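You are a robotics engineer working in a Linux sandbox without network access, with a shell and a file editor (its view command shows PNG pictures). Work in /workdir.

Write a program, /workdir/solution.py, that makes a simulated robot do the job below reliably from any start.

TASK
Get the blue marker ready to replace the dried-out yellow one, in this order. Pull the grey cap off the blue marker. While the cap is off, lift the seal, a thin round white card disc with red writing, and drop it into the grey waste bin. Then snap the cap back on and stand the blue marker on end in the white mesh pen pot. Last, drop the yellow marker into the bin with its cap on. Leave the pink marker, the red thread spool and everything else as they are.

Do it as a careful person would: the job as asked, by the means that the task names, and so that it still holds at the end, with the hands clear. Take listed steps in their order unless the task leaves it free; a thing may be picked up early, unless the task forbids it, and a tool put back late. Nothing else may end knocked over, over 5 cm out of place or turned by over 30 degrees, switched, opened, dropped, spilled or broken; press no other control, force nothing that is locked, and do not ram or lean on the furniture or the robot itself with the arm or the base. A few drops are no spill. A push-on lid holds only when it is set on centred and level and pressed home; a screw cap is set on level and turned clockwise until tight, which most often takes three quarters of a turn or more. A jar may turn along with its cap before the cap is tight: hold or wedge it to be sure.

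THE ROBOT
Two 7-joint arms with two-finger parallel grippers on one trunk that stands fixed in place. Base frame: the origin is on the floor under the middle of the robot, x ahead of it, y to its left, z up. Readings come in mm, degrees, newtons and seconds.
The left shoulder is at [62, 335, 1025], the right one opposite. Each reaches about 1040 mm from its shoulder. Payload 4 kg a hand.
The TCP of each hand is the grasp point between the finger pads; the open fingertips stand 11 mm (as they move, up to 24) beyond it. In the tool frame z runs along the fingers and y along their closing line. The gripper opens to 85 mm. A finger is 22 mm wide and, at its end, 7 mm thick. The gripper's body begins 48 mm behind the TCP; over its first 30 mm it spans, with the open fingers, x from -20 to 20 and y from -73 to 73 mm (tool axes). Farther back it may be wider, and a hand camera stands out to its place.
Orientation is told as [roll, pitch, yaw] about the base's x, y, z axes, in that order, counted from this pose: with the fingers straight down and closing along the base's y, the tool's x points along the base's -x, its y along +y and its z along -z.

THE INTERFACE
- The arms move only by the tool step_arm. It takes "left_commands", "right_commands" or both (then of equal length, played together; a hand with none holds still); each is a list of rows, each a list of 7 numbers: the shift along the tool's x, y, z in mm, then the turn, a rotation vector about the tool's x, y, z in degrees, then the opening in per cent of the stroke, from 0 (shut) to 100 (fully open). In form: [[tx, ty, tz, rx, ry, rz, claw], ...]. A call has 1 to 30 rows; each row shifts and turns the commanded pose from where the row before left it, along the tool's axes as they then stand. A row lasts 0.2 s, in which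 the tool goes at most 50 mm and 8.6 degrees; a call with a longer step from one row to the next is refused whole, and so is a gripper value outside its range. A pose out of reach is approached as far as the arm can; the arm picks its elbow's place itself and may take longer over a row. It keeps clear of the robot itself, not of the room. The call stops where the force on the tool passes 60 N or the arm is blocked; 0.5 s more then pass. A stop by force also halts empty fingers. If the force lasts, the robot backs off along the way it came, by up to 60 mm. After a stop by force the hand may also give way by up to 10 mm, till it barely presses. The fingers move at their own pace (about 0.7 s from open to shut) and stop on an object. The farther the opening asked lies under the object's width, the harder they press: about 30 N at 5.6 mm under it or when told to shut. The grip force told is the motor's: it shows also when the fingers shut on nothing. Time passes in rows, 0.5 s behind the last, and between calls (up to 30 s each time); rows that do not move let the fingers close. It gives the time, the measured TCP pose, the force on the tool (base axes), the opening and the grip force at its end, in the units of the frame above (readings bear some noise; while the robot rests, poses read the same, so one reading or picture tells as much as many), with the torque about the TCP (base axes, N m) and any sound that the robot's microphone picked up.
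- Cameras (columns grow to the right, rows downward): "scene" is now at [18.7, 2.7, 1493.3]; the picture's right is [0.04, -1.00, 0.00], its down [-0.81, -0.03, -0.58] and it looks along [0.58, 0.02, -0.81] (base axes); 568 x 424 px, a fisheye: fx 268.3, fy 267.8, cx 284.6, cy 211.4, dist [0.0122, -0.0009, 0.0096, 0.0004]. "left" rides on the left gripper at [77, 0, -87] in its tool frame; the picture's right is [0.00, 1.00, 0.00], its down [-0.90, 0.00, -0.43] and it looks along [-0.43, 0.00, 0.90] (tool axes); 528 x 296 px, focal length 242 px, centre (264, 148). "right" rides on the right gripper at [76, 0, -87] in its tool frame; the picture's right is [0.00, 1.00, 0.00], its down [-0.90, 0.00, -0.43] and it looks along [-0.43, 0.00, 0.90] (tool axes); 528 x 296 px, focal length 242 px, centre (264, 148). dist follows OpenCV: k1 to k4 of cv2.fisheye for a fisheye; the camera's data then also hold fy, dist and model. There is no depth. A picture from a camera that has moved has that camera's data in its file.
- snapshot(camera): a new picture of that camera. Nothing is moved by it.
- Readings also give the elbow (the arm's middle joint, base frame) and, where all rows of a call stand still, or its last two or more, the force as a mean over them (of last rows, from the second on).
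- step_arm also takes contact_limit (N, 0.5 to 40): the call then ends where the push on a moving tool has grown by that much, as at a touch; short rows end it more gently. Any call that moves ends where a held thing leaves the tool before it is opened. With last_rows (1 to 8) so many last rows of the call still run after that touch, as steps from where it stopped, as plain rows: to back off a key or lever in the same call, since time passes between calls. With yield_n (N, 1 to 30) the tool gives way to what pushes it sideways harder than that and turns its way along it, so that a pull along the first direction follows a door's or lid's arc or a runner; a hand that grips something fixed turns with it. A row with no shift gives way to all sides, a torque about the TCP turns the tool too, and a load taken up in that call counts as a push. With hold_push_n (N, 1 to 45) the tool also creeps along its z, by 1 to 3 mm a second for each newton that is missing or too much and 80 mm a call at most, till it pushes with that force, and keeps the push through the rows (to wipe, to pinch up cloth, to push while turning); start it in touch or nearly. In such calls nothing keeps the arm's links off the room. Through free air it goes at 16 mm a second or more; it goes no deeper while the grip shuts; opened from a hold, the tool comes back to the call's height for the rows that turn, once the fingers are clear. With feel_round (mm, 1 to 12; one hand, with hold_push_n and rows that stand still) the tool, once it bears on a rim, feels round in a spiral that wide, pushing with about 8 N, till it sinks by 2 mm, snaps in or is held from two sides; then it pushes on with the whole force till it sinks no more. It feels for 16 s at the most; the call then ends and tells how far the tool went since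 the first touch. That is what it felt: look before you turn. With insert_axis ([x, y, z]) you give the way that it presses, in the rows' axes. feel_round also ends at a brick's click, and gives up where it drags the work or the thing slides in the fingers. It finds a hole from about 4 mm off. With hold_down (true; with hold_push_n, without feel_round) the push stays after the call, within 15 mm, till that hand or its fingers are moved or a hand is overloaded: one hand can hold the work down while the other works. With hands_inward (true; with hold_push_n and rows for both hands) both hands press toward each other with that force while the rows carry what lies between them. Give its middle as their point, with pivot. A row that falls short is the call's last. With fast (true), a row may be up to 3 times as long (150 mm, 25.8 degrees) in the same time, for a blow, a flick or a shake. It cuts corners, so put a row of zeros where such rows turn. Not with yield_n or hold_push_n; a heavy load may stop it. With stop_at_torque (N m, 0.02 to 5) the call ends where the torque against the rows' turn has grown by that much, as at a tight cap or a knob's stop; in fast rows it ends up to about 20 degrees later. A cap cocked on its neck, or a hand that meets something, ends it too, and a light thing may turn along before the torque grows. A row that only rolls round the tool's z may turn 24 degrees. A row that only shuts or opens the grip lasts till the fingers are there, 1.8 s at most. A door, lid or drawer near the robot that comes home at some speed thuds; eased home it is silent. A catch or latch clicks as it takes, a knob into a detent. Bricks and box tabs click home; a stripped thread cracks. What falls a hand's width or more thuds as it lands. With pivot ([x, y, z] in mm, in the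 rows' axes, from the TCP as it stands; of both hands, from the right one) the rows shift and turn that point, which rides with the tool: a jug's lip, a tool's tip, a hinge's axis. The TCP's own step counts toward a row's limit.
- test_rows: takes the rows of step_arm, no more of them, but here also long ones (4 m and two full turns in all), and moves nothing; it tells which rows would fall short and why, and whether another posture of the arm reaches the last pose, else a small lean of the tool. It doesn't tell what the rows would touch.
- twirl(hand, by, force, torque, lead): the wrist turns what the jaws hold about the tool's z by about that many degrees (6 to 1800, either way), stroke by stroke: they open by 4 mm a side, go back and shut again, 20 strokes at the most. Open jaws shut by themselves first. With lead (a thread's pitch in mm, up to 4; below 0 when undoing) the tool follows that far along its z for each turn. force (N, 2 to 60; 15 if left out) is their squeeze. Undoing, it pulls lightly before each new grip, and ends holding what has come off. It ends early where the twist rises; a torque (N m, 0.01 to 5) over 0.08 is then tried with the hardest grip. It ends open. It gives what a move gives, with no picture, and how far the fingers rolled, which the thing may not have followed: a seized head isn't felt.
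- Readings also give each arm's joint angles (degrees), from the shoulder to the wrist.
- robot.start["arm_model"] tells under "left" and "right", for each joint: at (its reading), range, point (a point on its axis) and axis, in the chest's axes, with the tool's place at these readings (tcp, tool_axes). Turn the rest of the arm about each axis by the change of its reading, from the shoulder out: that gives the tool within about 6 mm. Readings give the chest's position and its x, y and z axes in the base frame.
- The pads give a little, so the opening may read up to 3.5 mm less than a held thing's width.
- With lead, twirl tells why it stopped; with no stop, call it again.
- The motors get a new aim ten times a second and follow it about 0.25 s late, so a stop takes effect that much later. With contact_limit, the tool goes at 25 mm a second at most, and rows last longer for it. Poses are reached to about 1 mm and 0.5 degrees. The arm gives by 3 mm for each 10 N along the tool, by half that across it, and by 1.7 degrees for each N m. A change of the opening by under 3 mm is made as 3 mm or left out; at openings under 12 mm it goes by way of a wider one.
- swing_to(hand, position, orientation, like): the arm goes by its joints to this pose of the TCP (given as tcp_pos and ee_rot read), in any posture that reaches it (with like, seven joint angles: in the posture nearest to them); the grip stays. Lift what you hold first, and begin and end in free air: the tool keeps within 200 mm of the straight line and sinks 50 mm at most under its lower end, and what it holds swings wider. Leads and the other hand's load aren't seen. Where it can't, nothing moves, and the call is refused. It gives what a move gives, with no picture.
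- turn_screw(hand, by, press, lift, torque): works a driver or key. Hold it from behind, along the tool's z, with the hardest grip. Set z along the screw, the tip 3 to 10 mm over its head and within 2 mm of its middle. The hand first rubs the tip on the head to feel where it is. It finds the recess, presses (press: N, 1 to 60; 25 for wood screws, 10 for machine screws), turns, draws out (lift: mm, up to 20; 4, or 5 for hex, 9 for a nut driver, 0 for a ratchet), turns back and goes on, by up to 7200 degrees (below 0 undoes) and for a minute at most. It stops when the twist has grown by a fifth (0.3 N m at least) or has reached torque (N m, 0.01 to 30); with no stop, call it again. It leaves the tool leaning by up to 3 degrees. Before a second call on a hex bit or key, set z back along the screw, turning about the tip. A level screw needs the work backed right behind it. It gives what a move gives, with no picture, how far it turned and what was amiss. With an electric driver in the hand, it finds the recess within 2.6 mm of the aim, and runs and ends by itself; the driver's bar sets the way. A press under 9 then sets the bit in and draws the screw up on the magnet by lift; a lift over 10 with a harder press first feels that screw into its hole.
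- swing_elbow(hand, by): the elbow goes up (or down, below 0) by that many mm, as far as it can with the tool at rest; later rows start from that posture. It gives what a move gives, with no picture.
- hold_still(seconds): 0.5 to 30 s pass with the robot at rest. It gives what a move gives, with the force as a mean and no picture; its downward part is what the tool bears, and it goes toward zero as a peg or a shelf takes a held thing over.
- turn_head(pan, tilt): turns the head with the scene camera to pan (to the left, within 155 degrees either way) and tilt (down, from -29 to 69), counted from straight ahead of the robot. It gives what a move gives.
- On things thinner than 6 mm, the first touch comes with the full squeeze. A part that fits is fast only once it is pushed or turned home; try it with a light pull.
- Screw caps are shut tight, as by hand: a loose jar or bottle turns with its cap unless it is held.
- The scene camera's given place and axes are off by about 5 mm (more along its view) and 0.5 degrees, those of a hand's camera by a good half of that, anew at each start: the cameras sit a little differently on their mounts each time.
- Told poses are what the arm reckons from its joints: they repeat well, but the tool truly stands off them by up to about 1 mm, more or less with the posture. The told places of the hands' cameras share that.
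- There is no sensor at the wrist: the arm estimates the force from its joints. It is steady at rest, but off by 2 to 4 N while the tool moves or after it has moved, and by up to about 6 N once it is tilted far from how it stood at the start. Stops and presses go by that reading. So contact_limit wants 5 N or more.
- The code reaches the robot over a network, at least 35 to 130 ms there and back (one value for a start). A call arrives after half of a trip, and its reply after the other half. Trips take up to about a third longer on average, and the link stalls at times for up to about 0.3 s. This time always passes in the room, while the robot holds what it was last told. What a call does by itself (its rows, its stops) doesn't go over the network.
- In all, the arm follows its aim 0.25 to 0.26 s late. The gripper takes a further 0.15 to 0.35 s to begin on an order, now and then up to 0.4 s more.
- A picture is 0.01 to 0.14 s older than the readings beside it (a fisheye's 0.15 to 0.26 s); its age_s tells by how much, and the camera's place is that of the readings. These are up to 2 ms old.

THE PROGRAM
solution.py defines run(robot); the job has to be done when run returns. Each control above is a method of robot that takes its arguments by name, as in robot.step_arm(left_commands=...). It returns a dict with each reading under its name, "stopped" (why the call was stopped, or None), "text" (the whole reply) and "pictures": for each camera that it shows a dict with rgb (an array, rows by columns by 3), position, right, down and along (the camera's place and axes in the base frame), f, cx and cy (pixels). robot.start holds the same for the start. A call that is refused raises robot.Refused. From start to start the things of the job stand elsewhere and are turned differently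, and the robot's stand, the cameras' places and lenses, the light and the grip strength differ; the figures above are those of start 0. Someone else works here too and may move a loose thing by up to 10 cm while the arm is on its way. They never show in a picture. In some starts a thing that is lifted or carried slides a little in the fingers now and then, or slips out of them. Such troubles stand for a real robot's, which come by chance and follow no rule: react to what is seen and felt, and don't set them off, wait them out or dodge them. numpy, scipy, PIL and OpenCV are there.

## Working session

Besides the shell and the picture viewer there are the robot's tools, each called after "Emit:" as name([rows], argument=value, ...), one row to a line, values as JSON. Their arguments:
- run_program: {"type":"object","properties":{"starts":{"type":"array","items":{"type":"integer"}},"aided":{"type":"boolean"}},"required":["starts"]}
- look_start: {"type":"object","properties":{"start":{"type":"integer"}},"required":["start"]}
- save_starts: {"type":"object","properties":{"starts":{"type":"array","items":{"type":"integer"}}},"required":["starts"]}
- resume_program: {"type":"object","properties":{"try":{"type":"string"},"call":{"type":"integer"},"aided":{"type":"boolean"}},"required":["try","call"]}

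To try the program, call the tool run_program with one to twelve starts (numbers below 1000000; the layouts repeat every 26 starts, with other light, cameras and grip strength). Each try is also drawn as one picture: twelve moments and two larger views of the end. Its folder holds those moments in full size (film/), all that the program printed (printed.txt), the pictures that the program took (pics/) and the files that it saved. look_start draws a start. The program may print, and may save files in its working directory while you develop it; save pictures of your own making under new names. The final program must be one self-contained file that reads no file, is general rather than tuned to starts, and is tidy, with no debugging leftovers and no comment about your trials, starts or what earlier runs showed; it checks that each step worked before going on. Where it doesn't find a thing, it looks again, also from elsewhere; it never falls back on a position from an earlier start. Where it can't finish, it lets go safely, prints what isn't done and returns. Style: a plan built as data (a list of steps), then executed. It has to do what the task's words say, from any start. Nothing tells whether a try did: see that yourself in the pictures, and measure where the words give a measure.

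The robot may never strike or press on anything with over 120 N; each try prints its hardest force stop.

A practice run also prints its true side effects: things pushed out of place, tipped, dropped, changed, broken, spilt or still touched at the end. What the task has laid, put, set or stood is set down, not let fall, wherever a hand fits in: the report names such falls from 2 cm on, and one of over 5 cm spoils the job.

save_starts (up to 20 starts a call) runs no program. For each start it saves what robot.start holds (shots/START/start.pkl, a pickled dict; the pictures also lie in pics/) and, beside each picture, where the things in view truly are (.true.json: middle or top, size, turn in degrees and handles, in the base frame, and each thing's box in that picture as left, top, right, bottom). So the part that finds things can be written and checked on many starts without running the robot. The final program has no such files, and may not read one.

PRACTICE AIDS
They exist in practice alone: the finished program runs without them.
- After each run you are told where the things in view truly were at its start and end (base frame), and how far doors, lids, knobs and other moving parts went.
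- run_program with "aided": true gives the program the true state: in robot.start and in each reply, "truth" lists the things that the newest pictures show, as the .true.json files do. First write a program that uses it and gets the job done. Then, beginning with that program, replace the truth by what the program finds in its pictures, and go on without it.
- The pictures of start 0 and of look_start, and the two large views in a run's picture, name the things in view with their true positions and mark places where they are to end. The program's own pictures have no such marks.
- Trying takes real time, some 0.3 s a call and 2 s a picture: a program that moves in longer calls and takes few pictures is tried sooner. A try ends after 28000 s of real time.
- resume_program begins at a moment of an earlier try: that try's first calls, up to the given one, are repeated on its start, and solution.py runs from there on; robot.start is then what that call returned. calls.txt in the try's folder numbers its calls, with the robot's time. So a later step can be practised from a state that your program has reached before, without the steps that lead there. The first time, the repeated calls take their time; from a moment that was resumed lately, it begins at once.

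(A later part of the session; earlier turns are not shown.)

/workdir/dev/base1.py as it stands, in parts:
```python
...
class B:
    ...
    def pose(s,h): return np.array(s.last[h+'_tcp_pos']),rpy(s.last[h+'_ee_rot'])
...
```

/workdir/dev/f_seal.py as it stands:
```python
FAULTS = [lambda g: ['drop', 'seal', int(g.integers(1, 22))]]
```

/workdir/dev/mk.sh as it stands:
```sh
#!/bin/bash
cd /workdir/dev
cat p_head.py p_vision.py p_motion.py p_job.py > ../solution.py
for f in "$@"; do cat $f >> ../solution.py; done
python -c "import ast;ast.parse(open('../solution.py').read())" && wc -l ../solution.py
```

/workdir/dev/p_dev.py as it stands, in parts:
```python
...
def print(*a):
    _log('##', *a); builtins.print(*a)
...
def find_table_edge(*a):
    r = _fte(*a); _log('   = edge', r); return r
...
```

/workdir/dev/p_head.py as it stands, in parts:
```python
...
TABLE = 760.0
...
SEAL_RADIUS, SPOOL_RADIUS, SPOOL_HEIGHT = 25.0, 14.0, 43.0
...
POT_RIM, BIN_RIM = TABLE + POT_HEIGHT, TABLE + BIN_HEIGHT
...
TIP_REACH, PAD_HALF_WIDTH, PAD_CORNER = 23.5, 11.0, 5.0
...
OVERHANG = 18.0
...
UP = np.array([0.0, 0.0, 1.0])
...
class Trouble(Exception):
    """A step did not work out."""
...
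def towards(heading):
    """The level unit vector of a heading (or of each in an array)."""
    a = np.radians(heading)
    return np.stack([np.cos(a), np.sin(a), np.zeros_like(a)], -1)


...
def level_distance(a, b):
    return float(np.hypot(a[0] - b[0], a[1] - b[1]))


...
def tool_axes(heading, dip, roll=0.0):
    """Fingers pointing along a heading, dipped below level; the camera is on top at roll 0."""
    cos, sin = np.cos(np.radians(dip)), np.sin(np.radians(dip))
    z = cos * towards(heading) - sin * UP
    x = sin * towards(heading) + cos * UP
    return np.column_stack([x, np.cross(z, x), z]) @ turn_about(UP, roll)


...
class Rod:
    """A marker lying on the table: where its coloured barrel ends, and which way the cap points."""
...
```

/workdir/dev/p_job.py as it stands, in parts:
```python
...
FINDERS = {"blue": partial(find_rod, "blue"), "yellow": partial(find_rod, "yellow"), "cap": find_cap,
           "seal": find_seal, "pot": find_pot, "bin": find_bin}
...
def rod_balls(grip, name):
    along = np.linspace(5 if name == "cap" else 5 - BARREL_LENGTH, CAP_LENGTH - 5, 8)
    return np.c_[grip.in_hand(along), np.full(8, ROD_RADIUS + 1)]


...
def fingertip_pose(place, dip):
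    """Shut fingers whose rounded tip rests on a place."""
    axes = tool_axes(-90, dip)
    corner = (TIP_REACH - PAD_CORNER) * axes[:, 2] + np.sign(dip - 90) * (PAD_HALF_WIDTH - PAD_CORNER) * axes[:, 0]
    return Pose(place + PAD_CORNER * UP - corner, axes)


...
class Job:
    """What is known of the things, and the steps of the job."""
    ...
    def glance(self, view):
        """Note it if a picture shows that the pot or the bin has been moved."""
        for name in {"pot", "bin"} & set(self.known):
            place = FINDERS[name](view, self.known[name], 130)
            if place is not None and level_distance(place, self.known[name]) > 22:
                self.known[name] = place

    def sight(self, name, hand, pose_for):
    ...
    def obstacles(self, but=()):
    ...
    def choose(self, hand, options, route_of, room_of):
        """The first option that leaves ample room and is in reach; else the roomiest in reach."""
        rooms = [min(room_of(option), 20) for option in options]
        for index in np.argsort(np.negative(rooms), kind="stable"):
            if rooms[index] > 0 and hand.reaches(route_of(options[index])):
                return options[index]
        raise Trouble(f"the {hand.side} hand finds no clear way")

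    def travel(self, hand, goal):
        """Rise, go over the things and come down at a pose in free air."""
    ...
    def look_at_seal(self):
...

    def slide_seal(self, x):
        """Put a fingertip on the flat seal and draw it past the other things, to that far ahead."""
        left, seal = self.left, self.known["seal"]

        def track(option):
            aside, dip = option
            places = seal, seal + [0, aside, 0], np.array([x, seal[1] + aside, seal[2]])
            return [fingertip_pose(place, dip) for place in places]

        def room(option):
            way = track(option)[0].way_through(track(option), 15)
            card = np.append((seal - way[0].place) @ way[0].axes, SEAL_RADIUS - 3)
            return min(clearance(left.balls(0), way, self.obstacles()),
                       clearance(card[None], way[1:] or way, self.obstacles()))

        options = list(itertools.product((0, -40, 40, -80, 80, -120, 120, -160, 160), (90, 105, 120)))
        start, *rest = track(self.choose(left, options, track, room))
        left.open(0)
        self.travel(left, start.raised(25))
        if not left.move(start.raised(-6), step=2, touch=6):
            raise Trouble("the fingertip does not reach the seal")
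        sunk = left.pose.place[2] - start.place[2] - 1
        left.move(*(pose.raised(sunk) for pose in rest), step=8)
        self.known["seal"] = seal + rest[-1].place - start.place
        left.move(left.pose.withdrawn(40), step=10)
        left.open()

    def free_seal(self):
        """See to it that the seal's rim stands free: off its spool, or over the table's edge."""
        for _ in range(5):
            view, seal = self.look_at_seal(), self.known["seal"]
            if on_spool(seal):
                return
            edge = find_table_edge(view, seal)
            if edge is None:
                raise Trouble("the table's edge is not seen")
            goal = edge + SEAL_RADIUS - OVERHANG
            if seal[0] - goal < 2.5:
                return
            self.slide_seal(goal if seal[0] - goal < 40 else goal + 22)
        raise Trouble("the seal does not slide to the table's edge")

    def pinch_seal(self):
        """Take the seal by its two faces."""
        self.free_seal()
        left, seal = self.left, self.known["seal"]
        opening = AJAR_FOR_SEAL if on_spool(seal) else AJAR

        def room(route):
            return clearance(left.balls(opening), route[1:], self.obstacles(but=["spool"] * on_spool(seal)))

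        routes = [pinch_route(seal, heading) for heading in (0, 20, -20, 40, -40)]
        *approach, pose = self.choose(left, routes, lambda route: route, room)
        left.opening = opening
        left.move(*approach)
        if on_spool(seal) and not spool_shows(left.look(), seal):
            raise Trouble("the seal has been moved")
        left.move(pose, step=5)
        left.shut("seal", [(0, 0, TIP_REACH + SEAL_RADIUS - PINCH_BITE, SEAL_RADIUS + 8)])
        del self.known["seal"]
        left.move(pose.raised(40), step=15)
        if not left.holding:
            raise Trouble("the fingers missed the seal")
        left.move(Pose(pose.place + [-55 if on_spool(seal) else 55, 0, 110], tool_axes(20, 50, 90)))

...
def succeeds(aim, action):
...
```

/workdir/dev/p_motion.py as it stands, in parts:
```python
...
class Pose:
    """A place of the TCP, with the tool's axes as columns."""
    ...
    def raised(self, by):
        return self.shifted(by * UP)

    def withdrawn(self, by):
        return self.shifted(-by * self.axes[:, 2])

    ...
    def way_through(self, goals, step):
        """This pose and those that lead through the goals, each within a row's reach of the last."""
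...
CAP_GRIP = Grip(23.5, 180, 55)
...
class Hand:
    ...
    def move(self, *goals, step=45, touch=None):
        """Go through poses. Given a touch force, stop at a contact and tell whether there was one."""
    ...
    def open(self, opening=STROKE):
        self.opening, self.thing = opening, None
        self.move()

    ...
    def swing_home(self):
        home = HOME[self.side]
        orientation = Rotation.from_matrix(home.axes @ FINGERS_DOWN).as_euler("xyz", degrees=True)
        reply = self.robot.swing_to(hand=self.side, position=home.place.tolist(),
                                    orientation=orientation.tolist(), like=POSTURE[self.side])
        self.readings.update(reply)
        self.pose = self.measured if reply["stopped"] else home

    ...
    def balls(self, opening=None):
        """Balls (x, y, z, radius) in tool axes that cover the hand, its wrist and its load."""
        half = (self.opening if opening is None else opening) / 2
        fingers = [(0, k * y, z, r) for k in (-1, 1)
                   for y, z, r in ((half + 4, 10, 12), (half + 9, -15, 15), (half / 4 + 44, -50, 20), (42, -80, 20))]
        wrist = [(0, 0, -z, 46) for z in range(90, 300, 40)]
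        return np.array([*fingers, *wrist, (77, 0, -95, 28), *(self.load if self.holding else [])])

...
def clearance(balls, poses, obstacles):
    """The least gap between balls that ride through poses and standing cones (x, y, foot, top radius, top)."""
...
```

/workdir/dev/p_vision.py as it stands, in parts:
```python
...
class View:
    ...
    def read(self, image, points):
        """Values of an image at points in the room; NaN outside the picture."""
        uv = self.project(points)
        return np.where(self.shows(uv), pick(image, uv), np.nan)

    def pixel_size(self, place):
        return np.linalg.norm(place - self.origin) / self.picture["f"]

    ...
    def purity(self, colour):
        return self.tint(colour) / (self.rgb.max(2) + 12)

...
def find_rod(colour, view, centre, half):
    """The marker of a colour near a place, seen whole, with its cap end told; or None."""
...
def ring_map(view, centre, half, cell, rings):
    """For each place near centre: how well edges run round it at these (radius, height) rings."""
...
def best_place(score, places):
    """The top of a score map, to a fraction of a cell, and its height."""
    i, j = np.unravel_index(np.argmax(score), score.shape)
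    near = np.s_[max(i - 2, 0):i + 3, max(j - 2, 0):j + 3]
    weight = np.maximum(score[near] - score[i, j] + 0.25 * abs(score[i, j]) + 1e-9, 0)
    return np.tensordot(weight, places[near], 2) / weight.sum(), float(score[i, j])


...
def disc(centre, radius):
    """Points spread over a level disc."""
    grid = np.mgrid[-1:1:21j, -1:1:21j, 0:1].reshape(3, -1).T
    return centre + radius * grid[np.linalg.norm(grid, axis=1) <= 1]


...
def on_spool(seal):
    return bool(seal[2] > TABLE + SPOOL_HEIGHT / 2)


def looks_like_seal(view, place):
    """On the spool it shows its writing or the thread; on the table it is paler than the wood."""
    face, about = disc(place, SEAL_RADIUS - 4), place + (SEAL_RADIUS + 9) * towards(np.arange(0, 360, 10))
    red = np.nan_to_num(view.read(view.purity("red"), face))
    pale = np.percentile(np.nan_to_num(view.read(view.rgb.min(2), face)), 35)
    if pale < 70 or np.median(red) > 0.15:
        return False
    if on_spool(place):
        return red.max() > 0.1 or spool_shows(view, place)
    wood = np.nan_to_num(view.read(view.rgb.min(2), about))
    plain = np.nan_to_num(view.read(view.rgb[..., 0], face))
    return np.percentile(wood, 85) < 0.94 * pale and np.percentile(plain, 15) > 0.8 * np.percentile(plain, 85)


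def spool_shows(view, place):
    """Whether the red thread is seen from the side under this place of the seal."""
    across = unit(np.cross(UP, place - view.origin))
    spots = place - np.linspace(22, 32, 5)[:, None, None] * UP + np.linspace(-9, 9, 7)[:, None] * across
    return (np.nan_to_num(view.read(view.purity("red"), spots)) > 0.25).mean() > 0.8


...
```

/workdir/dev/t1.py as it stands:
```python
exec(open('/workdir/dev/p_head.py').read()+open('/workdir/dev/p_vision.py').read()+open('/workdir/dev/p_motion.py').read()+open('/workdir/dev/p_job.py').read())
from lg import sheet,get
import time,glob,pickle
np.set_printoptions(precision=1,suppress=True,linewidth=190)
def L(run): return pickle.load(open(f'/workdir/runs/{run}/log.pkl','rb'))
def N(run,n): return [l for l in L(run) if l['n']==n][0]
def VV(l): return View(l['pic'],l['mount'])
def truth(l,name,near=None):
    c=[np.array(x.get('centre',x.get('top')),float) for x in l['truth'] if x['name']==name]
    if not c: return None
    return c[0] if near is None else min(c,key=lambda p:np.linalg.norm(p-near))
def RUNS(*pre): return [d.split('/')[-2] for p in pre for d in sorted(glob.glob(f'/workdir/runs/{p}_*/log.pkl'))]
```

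View /workdir/pics/a.png

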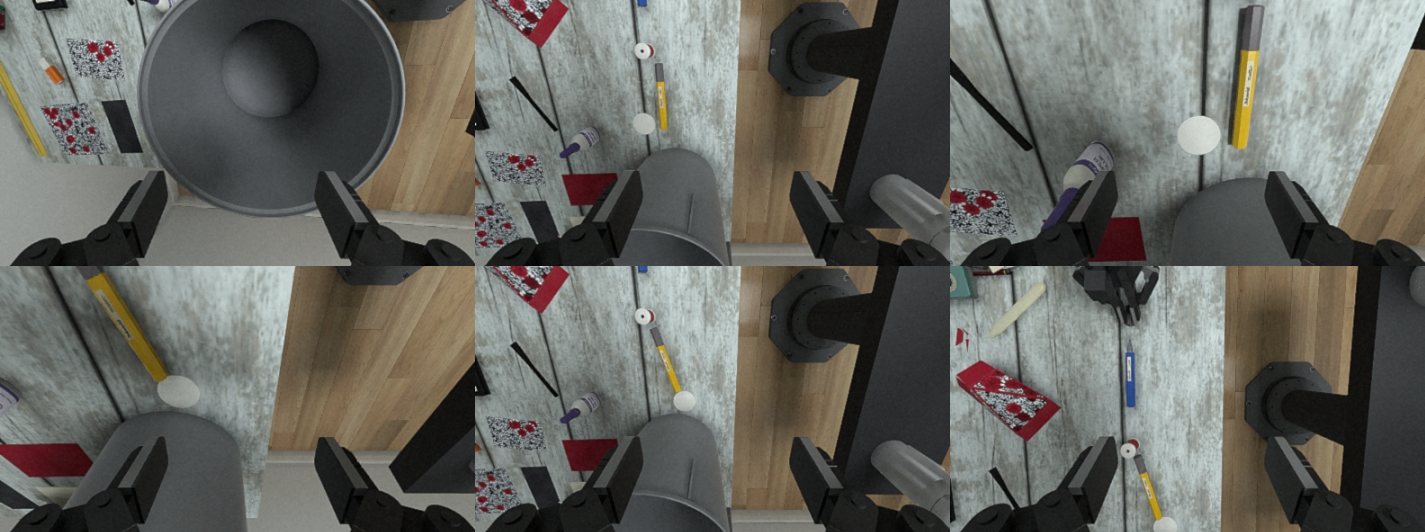

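```bash
cd /workdir/dev && sed -n '47,52p;68,80p' ../runs/015_start104/log.txt | cut -c1-210; cat > t20.py <<'E'
exec(open('t1.py').read())
r='015_start104'
def stats(v,c):
    score,places=ring_map(v,c,30,1.5,[(SEAL_RADIUS,TABLE)]); place,q=best_place(score,places)
    face, about = disc(place, SEAL_RADIUS - 4), place + (SEAL_RADIUS + 9) * towards(np.arange(0, 360, 10))
    m=v.read(v.rgb.min(2),face); w=v.read(v.rgb.min(2),about); R=v.read(v.rgb[...,0],face)
    g=np.log(v.grey+10); hp=np.abs(cv2.GaussianBlur(g,(0,0),0.7)-cv2.GaussianBlur(g,(0,0),2)); tex=v.read(hp,disc(place,15))
    ins=v.read(v.rgb.min(2),place+20*towards(np.arange(0,360,10))); out=v.read(v.rgb.min(2),place+31*towards(np.arange(0,360,10)))
    print(place,round(q,2),np.nanpercentile(m,[15,35,50,85]),np.nanpercentile(w,[50,65,85]),np.nanpercentile(R,[15,85]),'tex',round(np.nanmedian(tex)*100,1),'ratio',np.nanpercentile(ins/out,[10,25,50])*100)
for n,c in ((58,(676,143)),(65,(676,143)),(77,(587,172)),(80,(587,172)),(94,(587,172)),(98,(587,172))): stats(VV(N(r,n)),np.array([*c,760.]))
stats(VV(N('013_start104',63)),np.array([838,-4,760.]))
E
python t20.py
```

```text
39 l pinch_seal<bin_seal 42.4 [614.  -10.2 818.4] F [-5.8, -2.0, 0.2] w 26.9 q [ 96  94  73 109  -3 -14  -3]
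40 l shut<pinch_seal<bin_seal 43.6 [613.9 -10.2 818.5] F [-5.6, -1.9, 0.3] w 0.3 q [ 96  94  73 109  -3 -14  -3]
41 l pinch_seal<bin_seal 44.9 [614.  -10.1 858.5] F [-6.5, -2.7, 0.8] w 0.3 q [ 96  88  74 111   0 -14   0]
42 l pinch_seal<bin_seal 46.6 [559.   -9.7 928.5] F [-4.7, -1.1, 1.0] w 0.3 q [80 45 47 90  8 38 17]
44 l travel<sight<hover_over_bin 50.4 [ 593.3  201.9 1129.8] F [-1.9, -0.4, 0.2] w 0.0 q [26 26 21 59 -9 86 86] heard: thud stopped in row 11 (left hand): the held thing left the tool; the commanded pose is now
## Could not drop the seal into the bin: stopped in row 11 (left hand): the held thing left the tool; the commanded pose is now the measured one.
64 l travel<sight<look_at_seal 74.5 [687.7 111.  898.6] F [-1.0, -0.3, 0.1] w 85.2 q [20 57  4 41 -4 82 73]
65 snap left sight<look_at_seal<free_seal
   = sight  [675.7 142.5 760. ]
   = edge 472.4924452062603
67 l open<slide_seal<free_seal 76.7 [687.3 111.1 898.7] F [-0.8, 0.1, -0.4] w 0.0 q [20 57  4 41 -4 82 72]
69 l travel<slide_seal<free_seal 78.5 [676.1 138.4 810.6] F [-1.4, -1.8, 0.6] w 0.0 q [33 73 16 31 12 91 62]
70 l slide_seal<free_seal<pinch_seal 82.1 [675.7 138.  786.4] F [-1.8, -0.3, 2.2] w 0.0 q [33 74 15 32 12 89 61] stopped in row 15 (left hand): the force on the tool changed by as much as was asked; the command
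71 l slide_seal<free_seal<pinch_seal 88.3 [502.1 179.  786.1] F [0.7, -0.8, 4.3] w 0.0 q [44 52 16 88 15 59 49]
72 l slide_seal<free_seal<pinch_seal 89.7 [501.8 159.  820.3] F [-1.9, 0.3, 0.9] w 0.0 q [45 49 15 84 14 65 49]
73 l open<slide_seal<free_seal 91.4 [501.9 159.2 820.1] F [-2.0, 0.4, 0.9] w 85.2 q [45 49 15 84 14 65 49]
   = slide_seal None 
76 l travel<sight<look_at_seal 92.9 [513.9 106.5 898.4] F [-0.1, -0.6, 0.4] w 85.2 q [40 40 12 79  6 69 57]
77 snap left sight<look_at_seal<free_seal round gree[587, 172, 760]/-60.0/180 marker[619, 83, 768]/-72.0/90 marker cap[636, 29, 768]/-72.0/90
[675.1 141.9 760. ] 0.72 [193.3 196.2 197.3 201.8] [147.6 153.6 160.6] [199.5 208.6] tex 0.4 ratio [118.8 121.9 128.7]
[675.5 142.4 760. ] 0.69 [186.5 193.4 197.1 202. ] [144.3 150.4 160. ] [193.4 207.8] tex 0.3 ratio [120.2 121.6 131.1]
[586.4 171.1 760. ] 0.7 [165.3 171.7 175.2 185.6] [107.9 126.3 162.5] [166.4 187.2] tex 0.5 ratio [117.1 124.2 159. ]
[587.3 170.4 760. ] 0.71 [198.2 206.7 211.3 224.9] [146.3 174.6 197.9] [204.4 230.4] tex 0.5 ratio [110.7 116.8 139.6]
[585.9 170.9 760. ] 0.68 [206.3 211.2 214.5 223.6] [156.9 177.1 195. ] [212.3 228.6] tex 0.5 ratio [112.4 117.4 132. ]
[587.3 171.  760. ] 0.53 [176.3 185.9 189.1 204.5] [129.6 151.2 179.2] [182.8 210.1] tex 0.5 ratio [112.3 117.2 145. ]
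[839.4  -4.  760. ] 0.45 [115.8 119.8 123.2 130.7] [ 51.7  96.4 115.3] [116.4 130.9] tex 2.0 ratio [101.2 119.9 227.6]
```

```bash
cd /workdir/dev && python - <<'E'
s=open('p_vision.py').read()
a,b=s.index('def looks_like_seal('),s.index('def spool_shows(')
s=s[:a]+'''def looks_like_seal(view, place):
    """On the spool it shows its writing or the thread; on the table it is paler than the wood all round."""
    face, paleness = disc(place, SEAL_RADIUS - 4), view.rgb.min(2)
    red = np.nan_to_num(view.read(view.purity("red"), face))
    if np.percentile(np.nan_to_num(view.read(paleness, face)), 35) < 70 or np.median(red) > 0.15:
        return False
    if on_spool(place):
        return red.max() > 0.1 or spool_shows(view, place)
    inner, outer = (view.read(paleness, place + (SEAL_RADIUS + by) * towards(np.arange(0, 360, 10))) for by in (-4, 6))
    return (inner > 1.07 * outer).mean() > 0.88


'''+s[b:]
open('p_vision.py','w').write(s)
def sub(path, old, new):
    s = open(path).read()
    assert s.count(old) == 1, (path, old[:60], s.count(old))
    open(path, 'w').write(s.replace(old, new))
sub('p_job.py','''    """Shut fingers whose rounded tip rests on a place."""
    axes = tool_axes(-90, dip)
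    corner = (TIP_REACH - PAD_CORNER) * axes[:, 2] + np.sign(dip - 90) * (PAD_HALF_WIDTH - PAD_CORNER) * axes[:, 0]
    return Pose(place + PAD_CORNER * UP - corner, axes)''','''    """Shut fingers whose tip rests on a place."""
    axes = tool_axes(-90, dip)
    return Pose(place - axes @ [np.sign(dip - 90) * PAD_HALF_WIDTH, 0, TIP_REACH], axes)''')
sub('p_job.py',"start.place[2] - 1\n","start.place[2] - 2\n")
E
cat > x2.py <<'E'

def _run(robot):
    job = Job(robot); R, Lh = job.right, job.left
    R.opening, R.thing, R.load, R.picked_up_at = 0, 'cap', rod_balls(CAP_GRIP, 'cap'), R.pose
    Lh.swing_home()
    job.known.update(bin=np.array([610, 300, BIN_RIM]), spool=np.array([650, -10, 803.]), pot=np.array([545, -432, 764.]),
        yellow=Rod(np.array([630, 49, 768.]), -90.), blue=Rod(np.array([650, -191, 768.]), -90.))
    succeeds('x', job.bin_seal)
E
./mk.sh p_dev.py x2.py
```

```text
1344 ../solution.py
```

Emit:
resume_program(try="013_start104", call=48, aided=true)

```text
start 104: the program ran to its end; ended at 128 s after 63 calls; force stops 0; side effects: blue marker/cap is still touched; picture: runs/016_start104/film.png
truly, at the start (base frame, mm): marker middle [650.0, -152.0, 768.0], turned -90.0 degrees; round greeting topper middle [650.0, -10.0, 803.0], turned -90.0 degrees; pen pot top [545.0, -432.0, 764.0], turned -119.0 degrees; marker middle [630.0, 88.0, 768.0], turned -90.0 degrees
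truly, at the end (base frame, mm): marker middle [650.0, -152.0, 768.0], turned -90.0 degrees; round greeting topper middle [595.0, 297.0, 764.0], turned -90.0 degrees; bin top [610.0, 300.0, 764.0], turned -90.0 degrees; pen pot top [545.0, -432.0, 764.0], turned -119.0 degrees; marker middle [630.0, 88.0, 768.0], turned -90.0 degrees; marker cap middle [649.0, -259.0, 768.0], turned 179.0 degrees; pen pot middle [545.0, -432.0, 809.0], turned -119.0 degrees; bone folder middle [865.0, -267.0, 763.0], turned -139.0 degrees; waste bin middle [610.0, 300.0, 895.0], turned -90.0 degrees; thread spool middle [650.0, -10.0, 781.0], turned -90.0 degrees; unfinished gift box middle [858.0, -117.0, 780.0], turned 44.0 degrees; pack of red rhinestones middle [875.0, -384.0, 771.0], turned -64.0 degrees; gift box lip middle [845.0, -94.0, 783.0], turned to -0.0 degrees (shut 0.0, open 36.0); tapered flap middle [902.0, -152.0, 815.0], turned to -2.0 degrees (shut 90.0, open -2.0); marker cap middle [630.0, 31.0, 768.0], turned -90.0 degrees; gift box lip middle [871.0, -69.0, 783.0], turned to -0.0 degrees (shut 0.0, open 36.0)
truly, parts that move: gift box lip turns from 0 (shut) to 36 (open) degrees: -0 at the start, -0 to -0 on the way, -0 at the end; tapered flap turns from 90 (shut) to -2 (open) degrees: -2 at the start, -2 to -2 on the way, -2 at the end; gift box side turns from 0 (shut) to 10 (open) degrees: 0 at the start, 0 to 0 on the way, 0 at the end; square flap turns from 90 (shut) to 6 (open) degrees: 6 at the start, 6 to 6 on the way, 6 at the end; rhinestone pack end turns from -30 (shut) to 30 (open) degrees: 16.5 at the start, 16.5 to 16.5 on the way, 16.5 at the end; gift box lip turns from 0 (shut) to 36 (open) degrees: -0 at the start, -0 to -0 on the way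, -0 at the end
```

```bash
cd /workdir/runs && cat $(ls -d 016_*)/log.txt | cut -c1-200 | tail -50
```

```text
   = edge 471.4392711769816
13 l open<slide_seal<free_seal 69.1 [584.5  72.8 898.5] F [-1.8, -0.5, 0.7] w 0.0 q [36 50  7 58  7 80 58]
15 l travel<slide_seal<free_seal 70.5 [574.3 153.2 811.5] F [-1.2, -0.7, 1.6] w 0.0 q [31 50  8 77  8 61 60]
16 l slide_seal<free_seal<pinch_seal 74.3 [574.7 152.5 786.2] F [-1.2, -1.0, 1.5] w 0.0 q [31 52  8 77  8 58 60] stopped in row 16 (left hand): the force on the tool changed by as much as was asked; t
17 l slide_seal<free_seal<pinch_seal 77.1 [500.5 152.6 785.8] F [0.2, -1.4, 5.4] w 0.0 q [35 46  8 93 10 49 54]
18 l slide_seal<free_seal<pinch_seal 78.5 [500.2 142.4 822.6] F [-1.9, 0.4, -1.0] w 0.0 q [36 42  8 90 10 55 54]
19 l open<slide_seal<free_seal 80.2 [500.3 142.5 822.4] F [-1.7, 0.5, -0.8] w 85.2 q [36 42  8 90 10 55 54]
   = slide_seal None 
22 l travel<sight<look_at_seal 81.8 [511.7 118.1 898. ] F [-1.6, 0.9, -0.7] w 85.2 q [27 34  2 89 -1 58 66]
23 snap left sight<look_at_seal<free_seal round gree[511, 150, 760]/-66.0/180 marker cap[649, -259, 768]/177.0/90
   = sight  [510.6 149.2 760. ]
   = edge 470.8753875301303
25 l open<slide_seal<free_seal 83.7 [511.8 117.8 897.9] F [-2.0, 1.3, 0.8] w 0.0 q [26 34  2 89 -1 58 66]
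27 l travel<slide_seal<free_seal 85.3 [510.  153.9 810.1] F [-1.7, 0.0, -0.5] w 0.0 q [34 44  8 90 10 53 55]
28 l slide_seal<free_seal<pinch_seal 88.8 [510.3 154.  786.4] F [-1.3, 0.6, 1.3] w 0.0 q [34 46  8 91  9 50 55] stopped in row 15 (left hand): the force on the tool changed by as much as was asked; th
29 l slide_seal<free_seal<pinch_seal 90.6 [478.4 153.5 786. ] F [0.9, -0.1, 5.6] w 0.0 q [37 44  8 97 10 47 52]
30 l slide_seal<free_seal<pinch_seal 92.0 [477.8 143.  823.3] F [-2.6, -0.1, -0.7] w 0.0 q [37 40  8 95 10 53 53]
31 l open<slide_seal<free_seal 93.5 [477.9 143.  823. ] F [-2.5, -0.1, -0.8] w 84.8 q [37 41  8 95 10 53 53]
   = slide_seal None 
34 l travel<sight<look_at_seal 95.0 [489.4 118.2 897.7] F [-1.0, -1.0, 0.1] w 84.8 q [27 31  1 93  0 56 64]
35 snap left sight<look_at_seal<free_seal round gree[482, 150, 760]/-66.0/180
   = sight  [482.  148.8 760. ]
   = edge 470.2135847745396
37 l open<slide_seal<free_seal 97.2 [489.9 118.5 897.8] F [-1.9, -0.6, -0.1] w 0.0 q [27 31  1 93  0 56 64]
39 l travel<slide_seal<free_seal 98.5 [481.4 149.1 808.5] F [-0.7, 0.0, 0.2] w 0.0 q [ 25  38   2 102  -2  40  68]
40 l slide_seal<free_seal<pinch_seal 102.2 [481.6 148.9 784.1] F [-2.0, 0.3, 1.4] w 0.0 q [ 24  40   2 103  -2  37  68] stopped in row 16 (left hand): the force on the tool changed by as much as was a
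41 l slide_seal<free_seal<pinch_seal 103.1 [479.  148.5 784.1] F [-0.7, -0.9, 4.1] w 0.0 q [ 24  40   1 104  -2  36  69]
42 l slide_seal<free_seal<pinch_seal 104.5 [476.9 148.5 822. ] F [-1.1, -0.2, 0.1] w 0.0 q [ 24  36   1 102  -2  42  68]
43 l open<slide_seal<free_seal 106.1 [477.  148.8 821.9] F [-1.1, -0.1, 0.1] w 85.2 q [ 24  36   1 102  -2  42  68]
   = slide_seal None 
46 l travel<sight<look_at_seal 107.3 [489.9 119.  898.3] F [-2.2, -0.1, 0.5] w 85.2 q [26 32  0 92 -1 56 65]
47 snap left sight<look_at_seal<free_seal round gree[479, 149, 760]/-66.0/180
   = sight  [479.2 148.1 760. ]
   = edge 470.4597537486825
48 test reaches<choose<pinch_seal left hand would fall short: row 2 (row 2: joint 4, 6 at its end (1 is at the shoulder); short by 4.0 mm and 4.0 degrees; another posture of the arm reaches the last p
50 l pinch_seal<bin_seal<_run 112.9 [420.  126.5 777.8] F [-5.5, -1.4, 1.8] w 37.6 q [  96   74   26  125   82   45 -102]
51 l pinch_seal<bin_seal<_run 114.4 [443.6 135.8 778.3] F [-6.5, -2.2, 1.5] w 37.6 q [  94   75   29  126   88   44 -106]
52 l shut<pinch_seal<bin_seal 115.8 [443.2 135.6 778.2] F [-5.8, -1.9, 1.0] w 0.3 q [  94   75   28  126   88   44 -106]
53 l pinch_seal<bin_seal<_run 117.0 [442.8 135.6 818.6] F [-5.2, -2.8, 2.0] w 0.3 q [  94   68   30  129   88   45 -102]
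54 l pinch_seal<bin_seal<_run 119.1 [498.5 135.2 888.4] F [-2.9, -1.3, 0.0] w 0.3 q [ 63  30  24 121  63  27 -30]
56 l travel<sight<hover_over_bin 122.7 [ 611.7  298.7 1129.3] F [-1.5, 0.4, 0.5] w 0.3 q [ -6  28 -17  57   8  86  85]
57 snap left sight<hover_over_bin<drop_into_bin round gree[619, 299, 1086]/-93.0/100
   = sight  [ 611.   296.2 1030. ]
58 l drop_into_bin<bin_seal<_run 123.9 [ 611.6  296.2 1050. ] F [-3.0, 0.3, 0.4] w 0.3 q [ -7  28 -17  71   9  72  84]
59 l open<drop_into_bin<bin_seal 125.7 [ 611.7  296.1 1048.8] F [-1.9, 0.5, 0.0] w 85.2 q [ -7  28 -17  71   9  72  84] heard: thud
60 l drop_into_bin<bin_seal<_run 126.7 [ 612.3  297.2 1128. ] F [-2.8, -0.5, 0.1] w 84.8 q [ -6  28 -17  57   9  86  85]
62 l travel<sight<hover_over_bin 127.5 [ 612.1  297.  1129.4] F [-3.9, -0.7, 1.5] w 85.2 q [ -6  28 -17  57   9  86  85]
63 snap left sight<hover_over_bin<is_binned round gree[595, 297, 764]/-90.0/180
   = sight  [ 610.   297.5 1030. ]
   = is_binned True 
```

```bash
cd /workdir/dev && python - <<'E'
def sub(path, old, new):
    s = open(path).read()
    assert s.count(old) == 1, (path, old[:60], s.count(old))
    open(path, 'w').write(s.replace(old, new))
s=open('p_job.py').read()
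a,b=s.index('    def slide_seal('),s.index('    def pinch_seal(')
s=s[:a]+'''    def slide_seal(self, x):
        """Put a fingertip on the flat seal and draw it a stretch of the way to that x, round the other things."""
        left, seal = self.left, self.known["seal"]

        def track(aside, dip):
            places = seal, seal + [0, aside, 0], np.array([x, seal[1] + aside, seal[2]])
            return [fingertip_pose(place, dip) for place in places]

        def room(track):
            way = track[0].way_through(track, 15)
            card = np.append((seal - way[0].place) @ way[0].axes, SEAL_RADIUS - 3)
            return min(clearance(left.balls(0), way, self.obstacles()),
                       clearance(card[None], way[1:] or way, self.obstacles()))

        tracks = [track(k * aside, dip) for aside in (0, 10, 20, 30, 45, 60, 80, 120, 160)
                  for k in (-1, 1) for dip in (90, 105, 120)]
        start, *corners = self.choose(left, tracks, lambda track: track, room)
        stretch = start.way_through(corners, 8)[1:11]
        left.open(0)
        self.travel(left, start.raised(15))
        if not left.move(start.raised(-6), step=2, touch=6):
            raise Trouble("the fingertip does not reach the seal")
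        sunk = left.pose.place[2] - start.place[2] - 2
        left.move(*(pose.raised(sunk) for pose in stretch))
        self.known["seal"] = seal + stretch[-1].place - start.place
        left.move(left.pose.withdrawn(40), step=10)
        left.open()

    def free_seal(self):
        """See to it that the seal's rim stands free: off its spool, or over the table's edge."""
        for _ in range(9):
            view, seal = self.look_at_seal(), self.known["seal"]
            if on_spool(seal):
                return
            self.glance(view)
            edge = find_table_edge(view, seal)
            if edge is None:
                raise Trouble("the table's edge is not seen")
            goal = edge + SEAL_RADIUS - OVERHANG
            if seal[0] - goal < 2.5:
                return
            self.slide_seal(goal)
        raise Trouble("the seal does not slide to the table's edge")

'''+s[b:]
open('p_job.py','w').write(s)
sub('p_job.py','''        """Note it if a picture shows that the pot or the bin has been moved."""
        for name in {"pot", "bin"} & set(self.known):
            place = FINDERS[name](view, self.known[name], 130)
            if place is not None and level_distance(place, self.known[name]) > 22:
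                self.known[name] = place
''','''        """Note it if a picture shows that the pot, the bin or the yellow marker has been moved."""
        for name in {"pot", "bin"} & set(self.known):
            place = FINDERS[name](view, self.known[name], 130)
            if place is not None and level_distance(place, self.known[name]) > 22:
                self.known[name] = place
        if "yellow" in self.known and view.pixel_size(self.known["yellow"].middle) < 2:
            last = self.known["yellow"]
            self.known["yellow"] = find_rod("yellow", view, last.middle, 170) or last
''')
E
./mk.sh p_dev.py f_seal.py
```

```text
1342 ../solution.py
```

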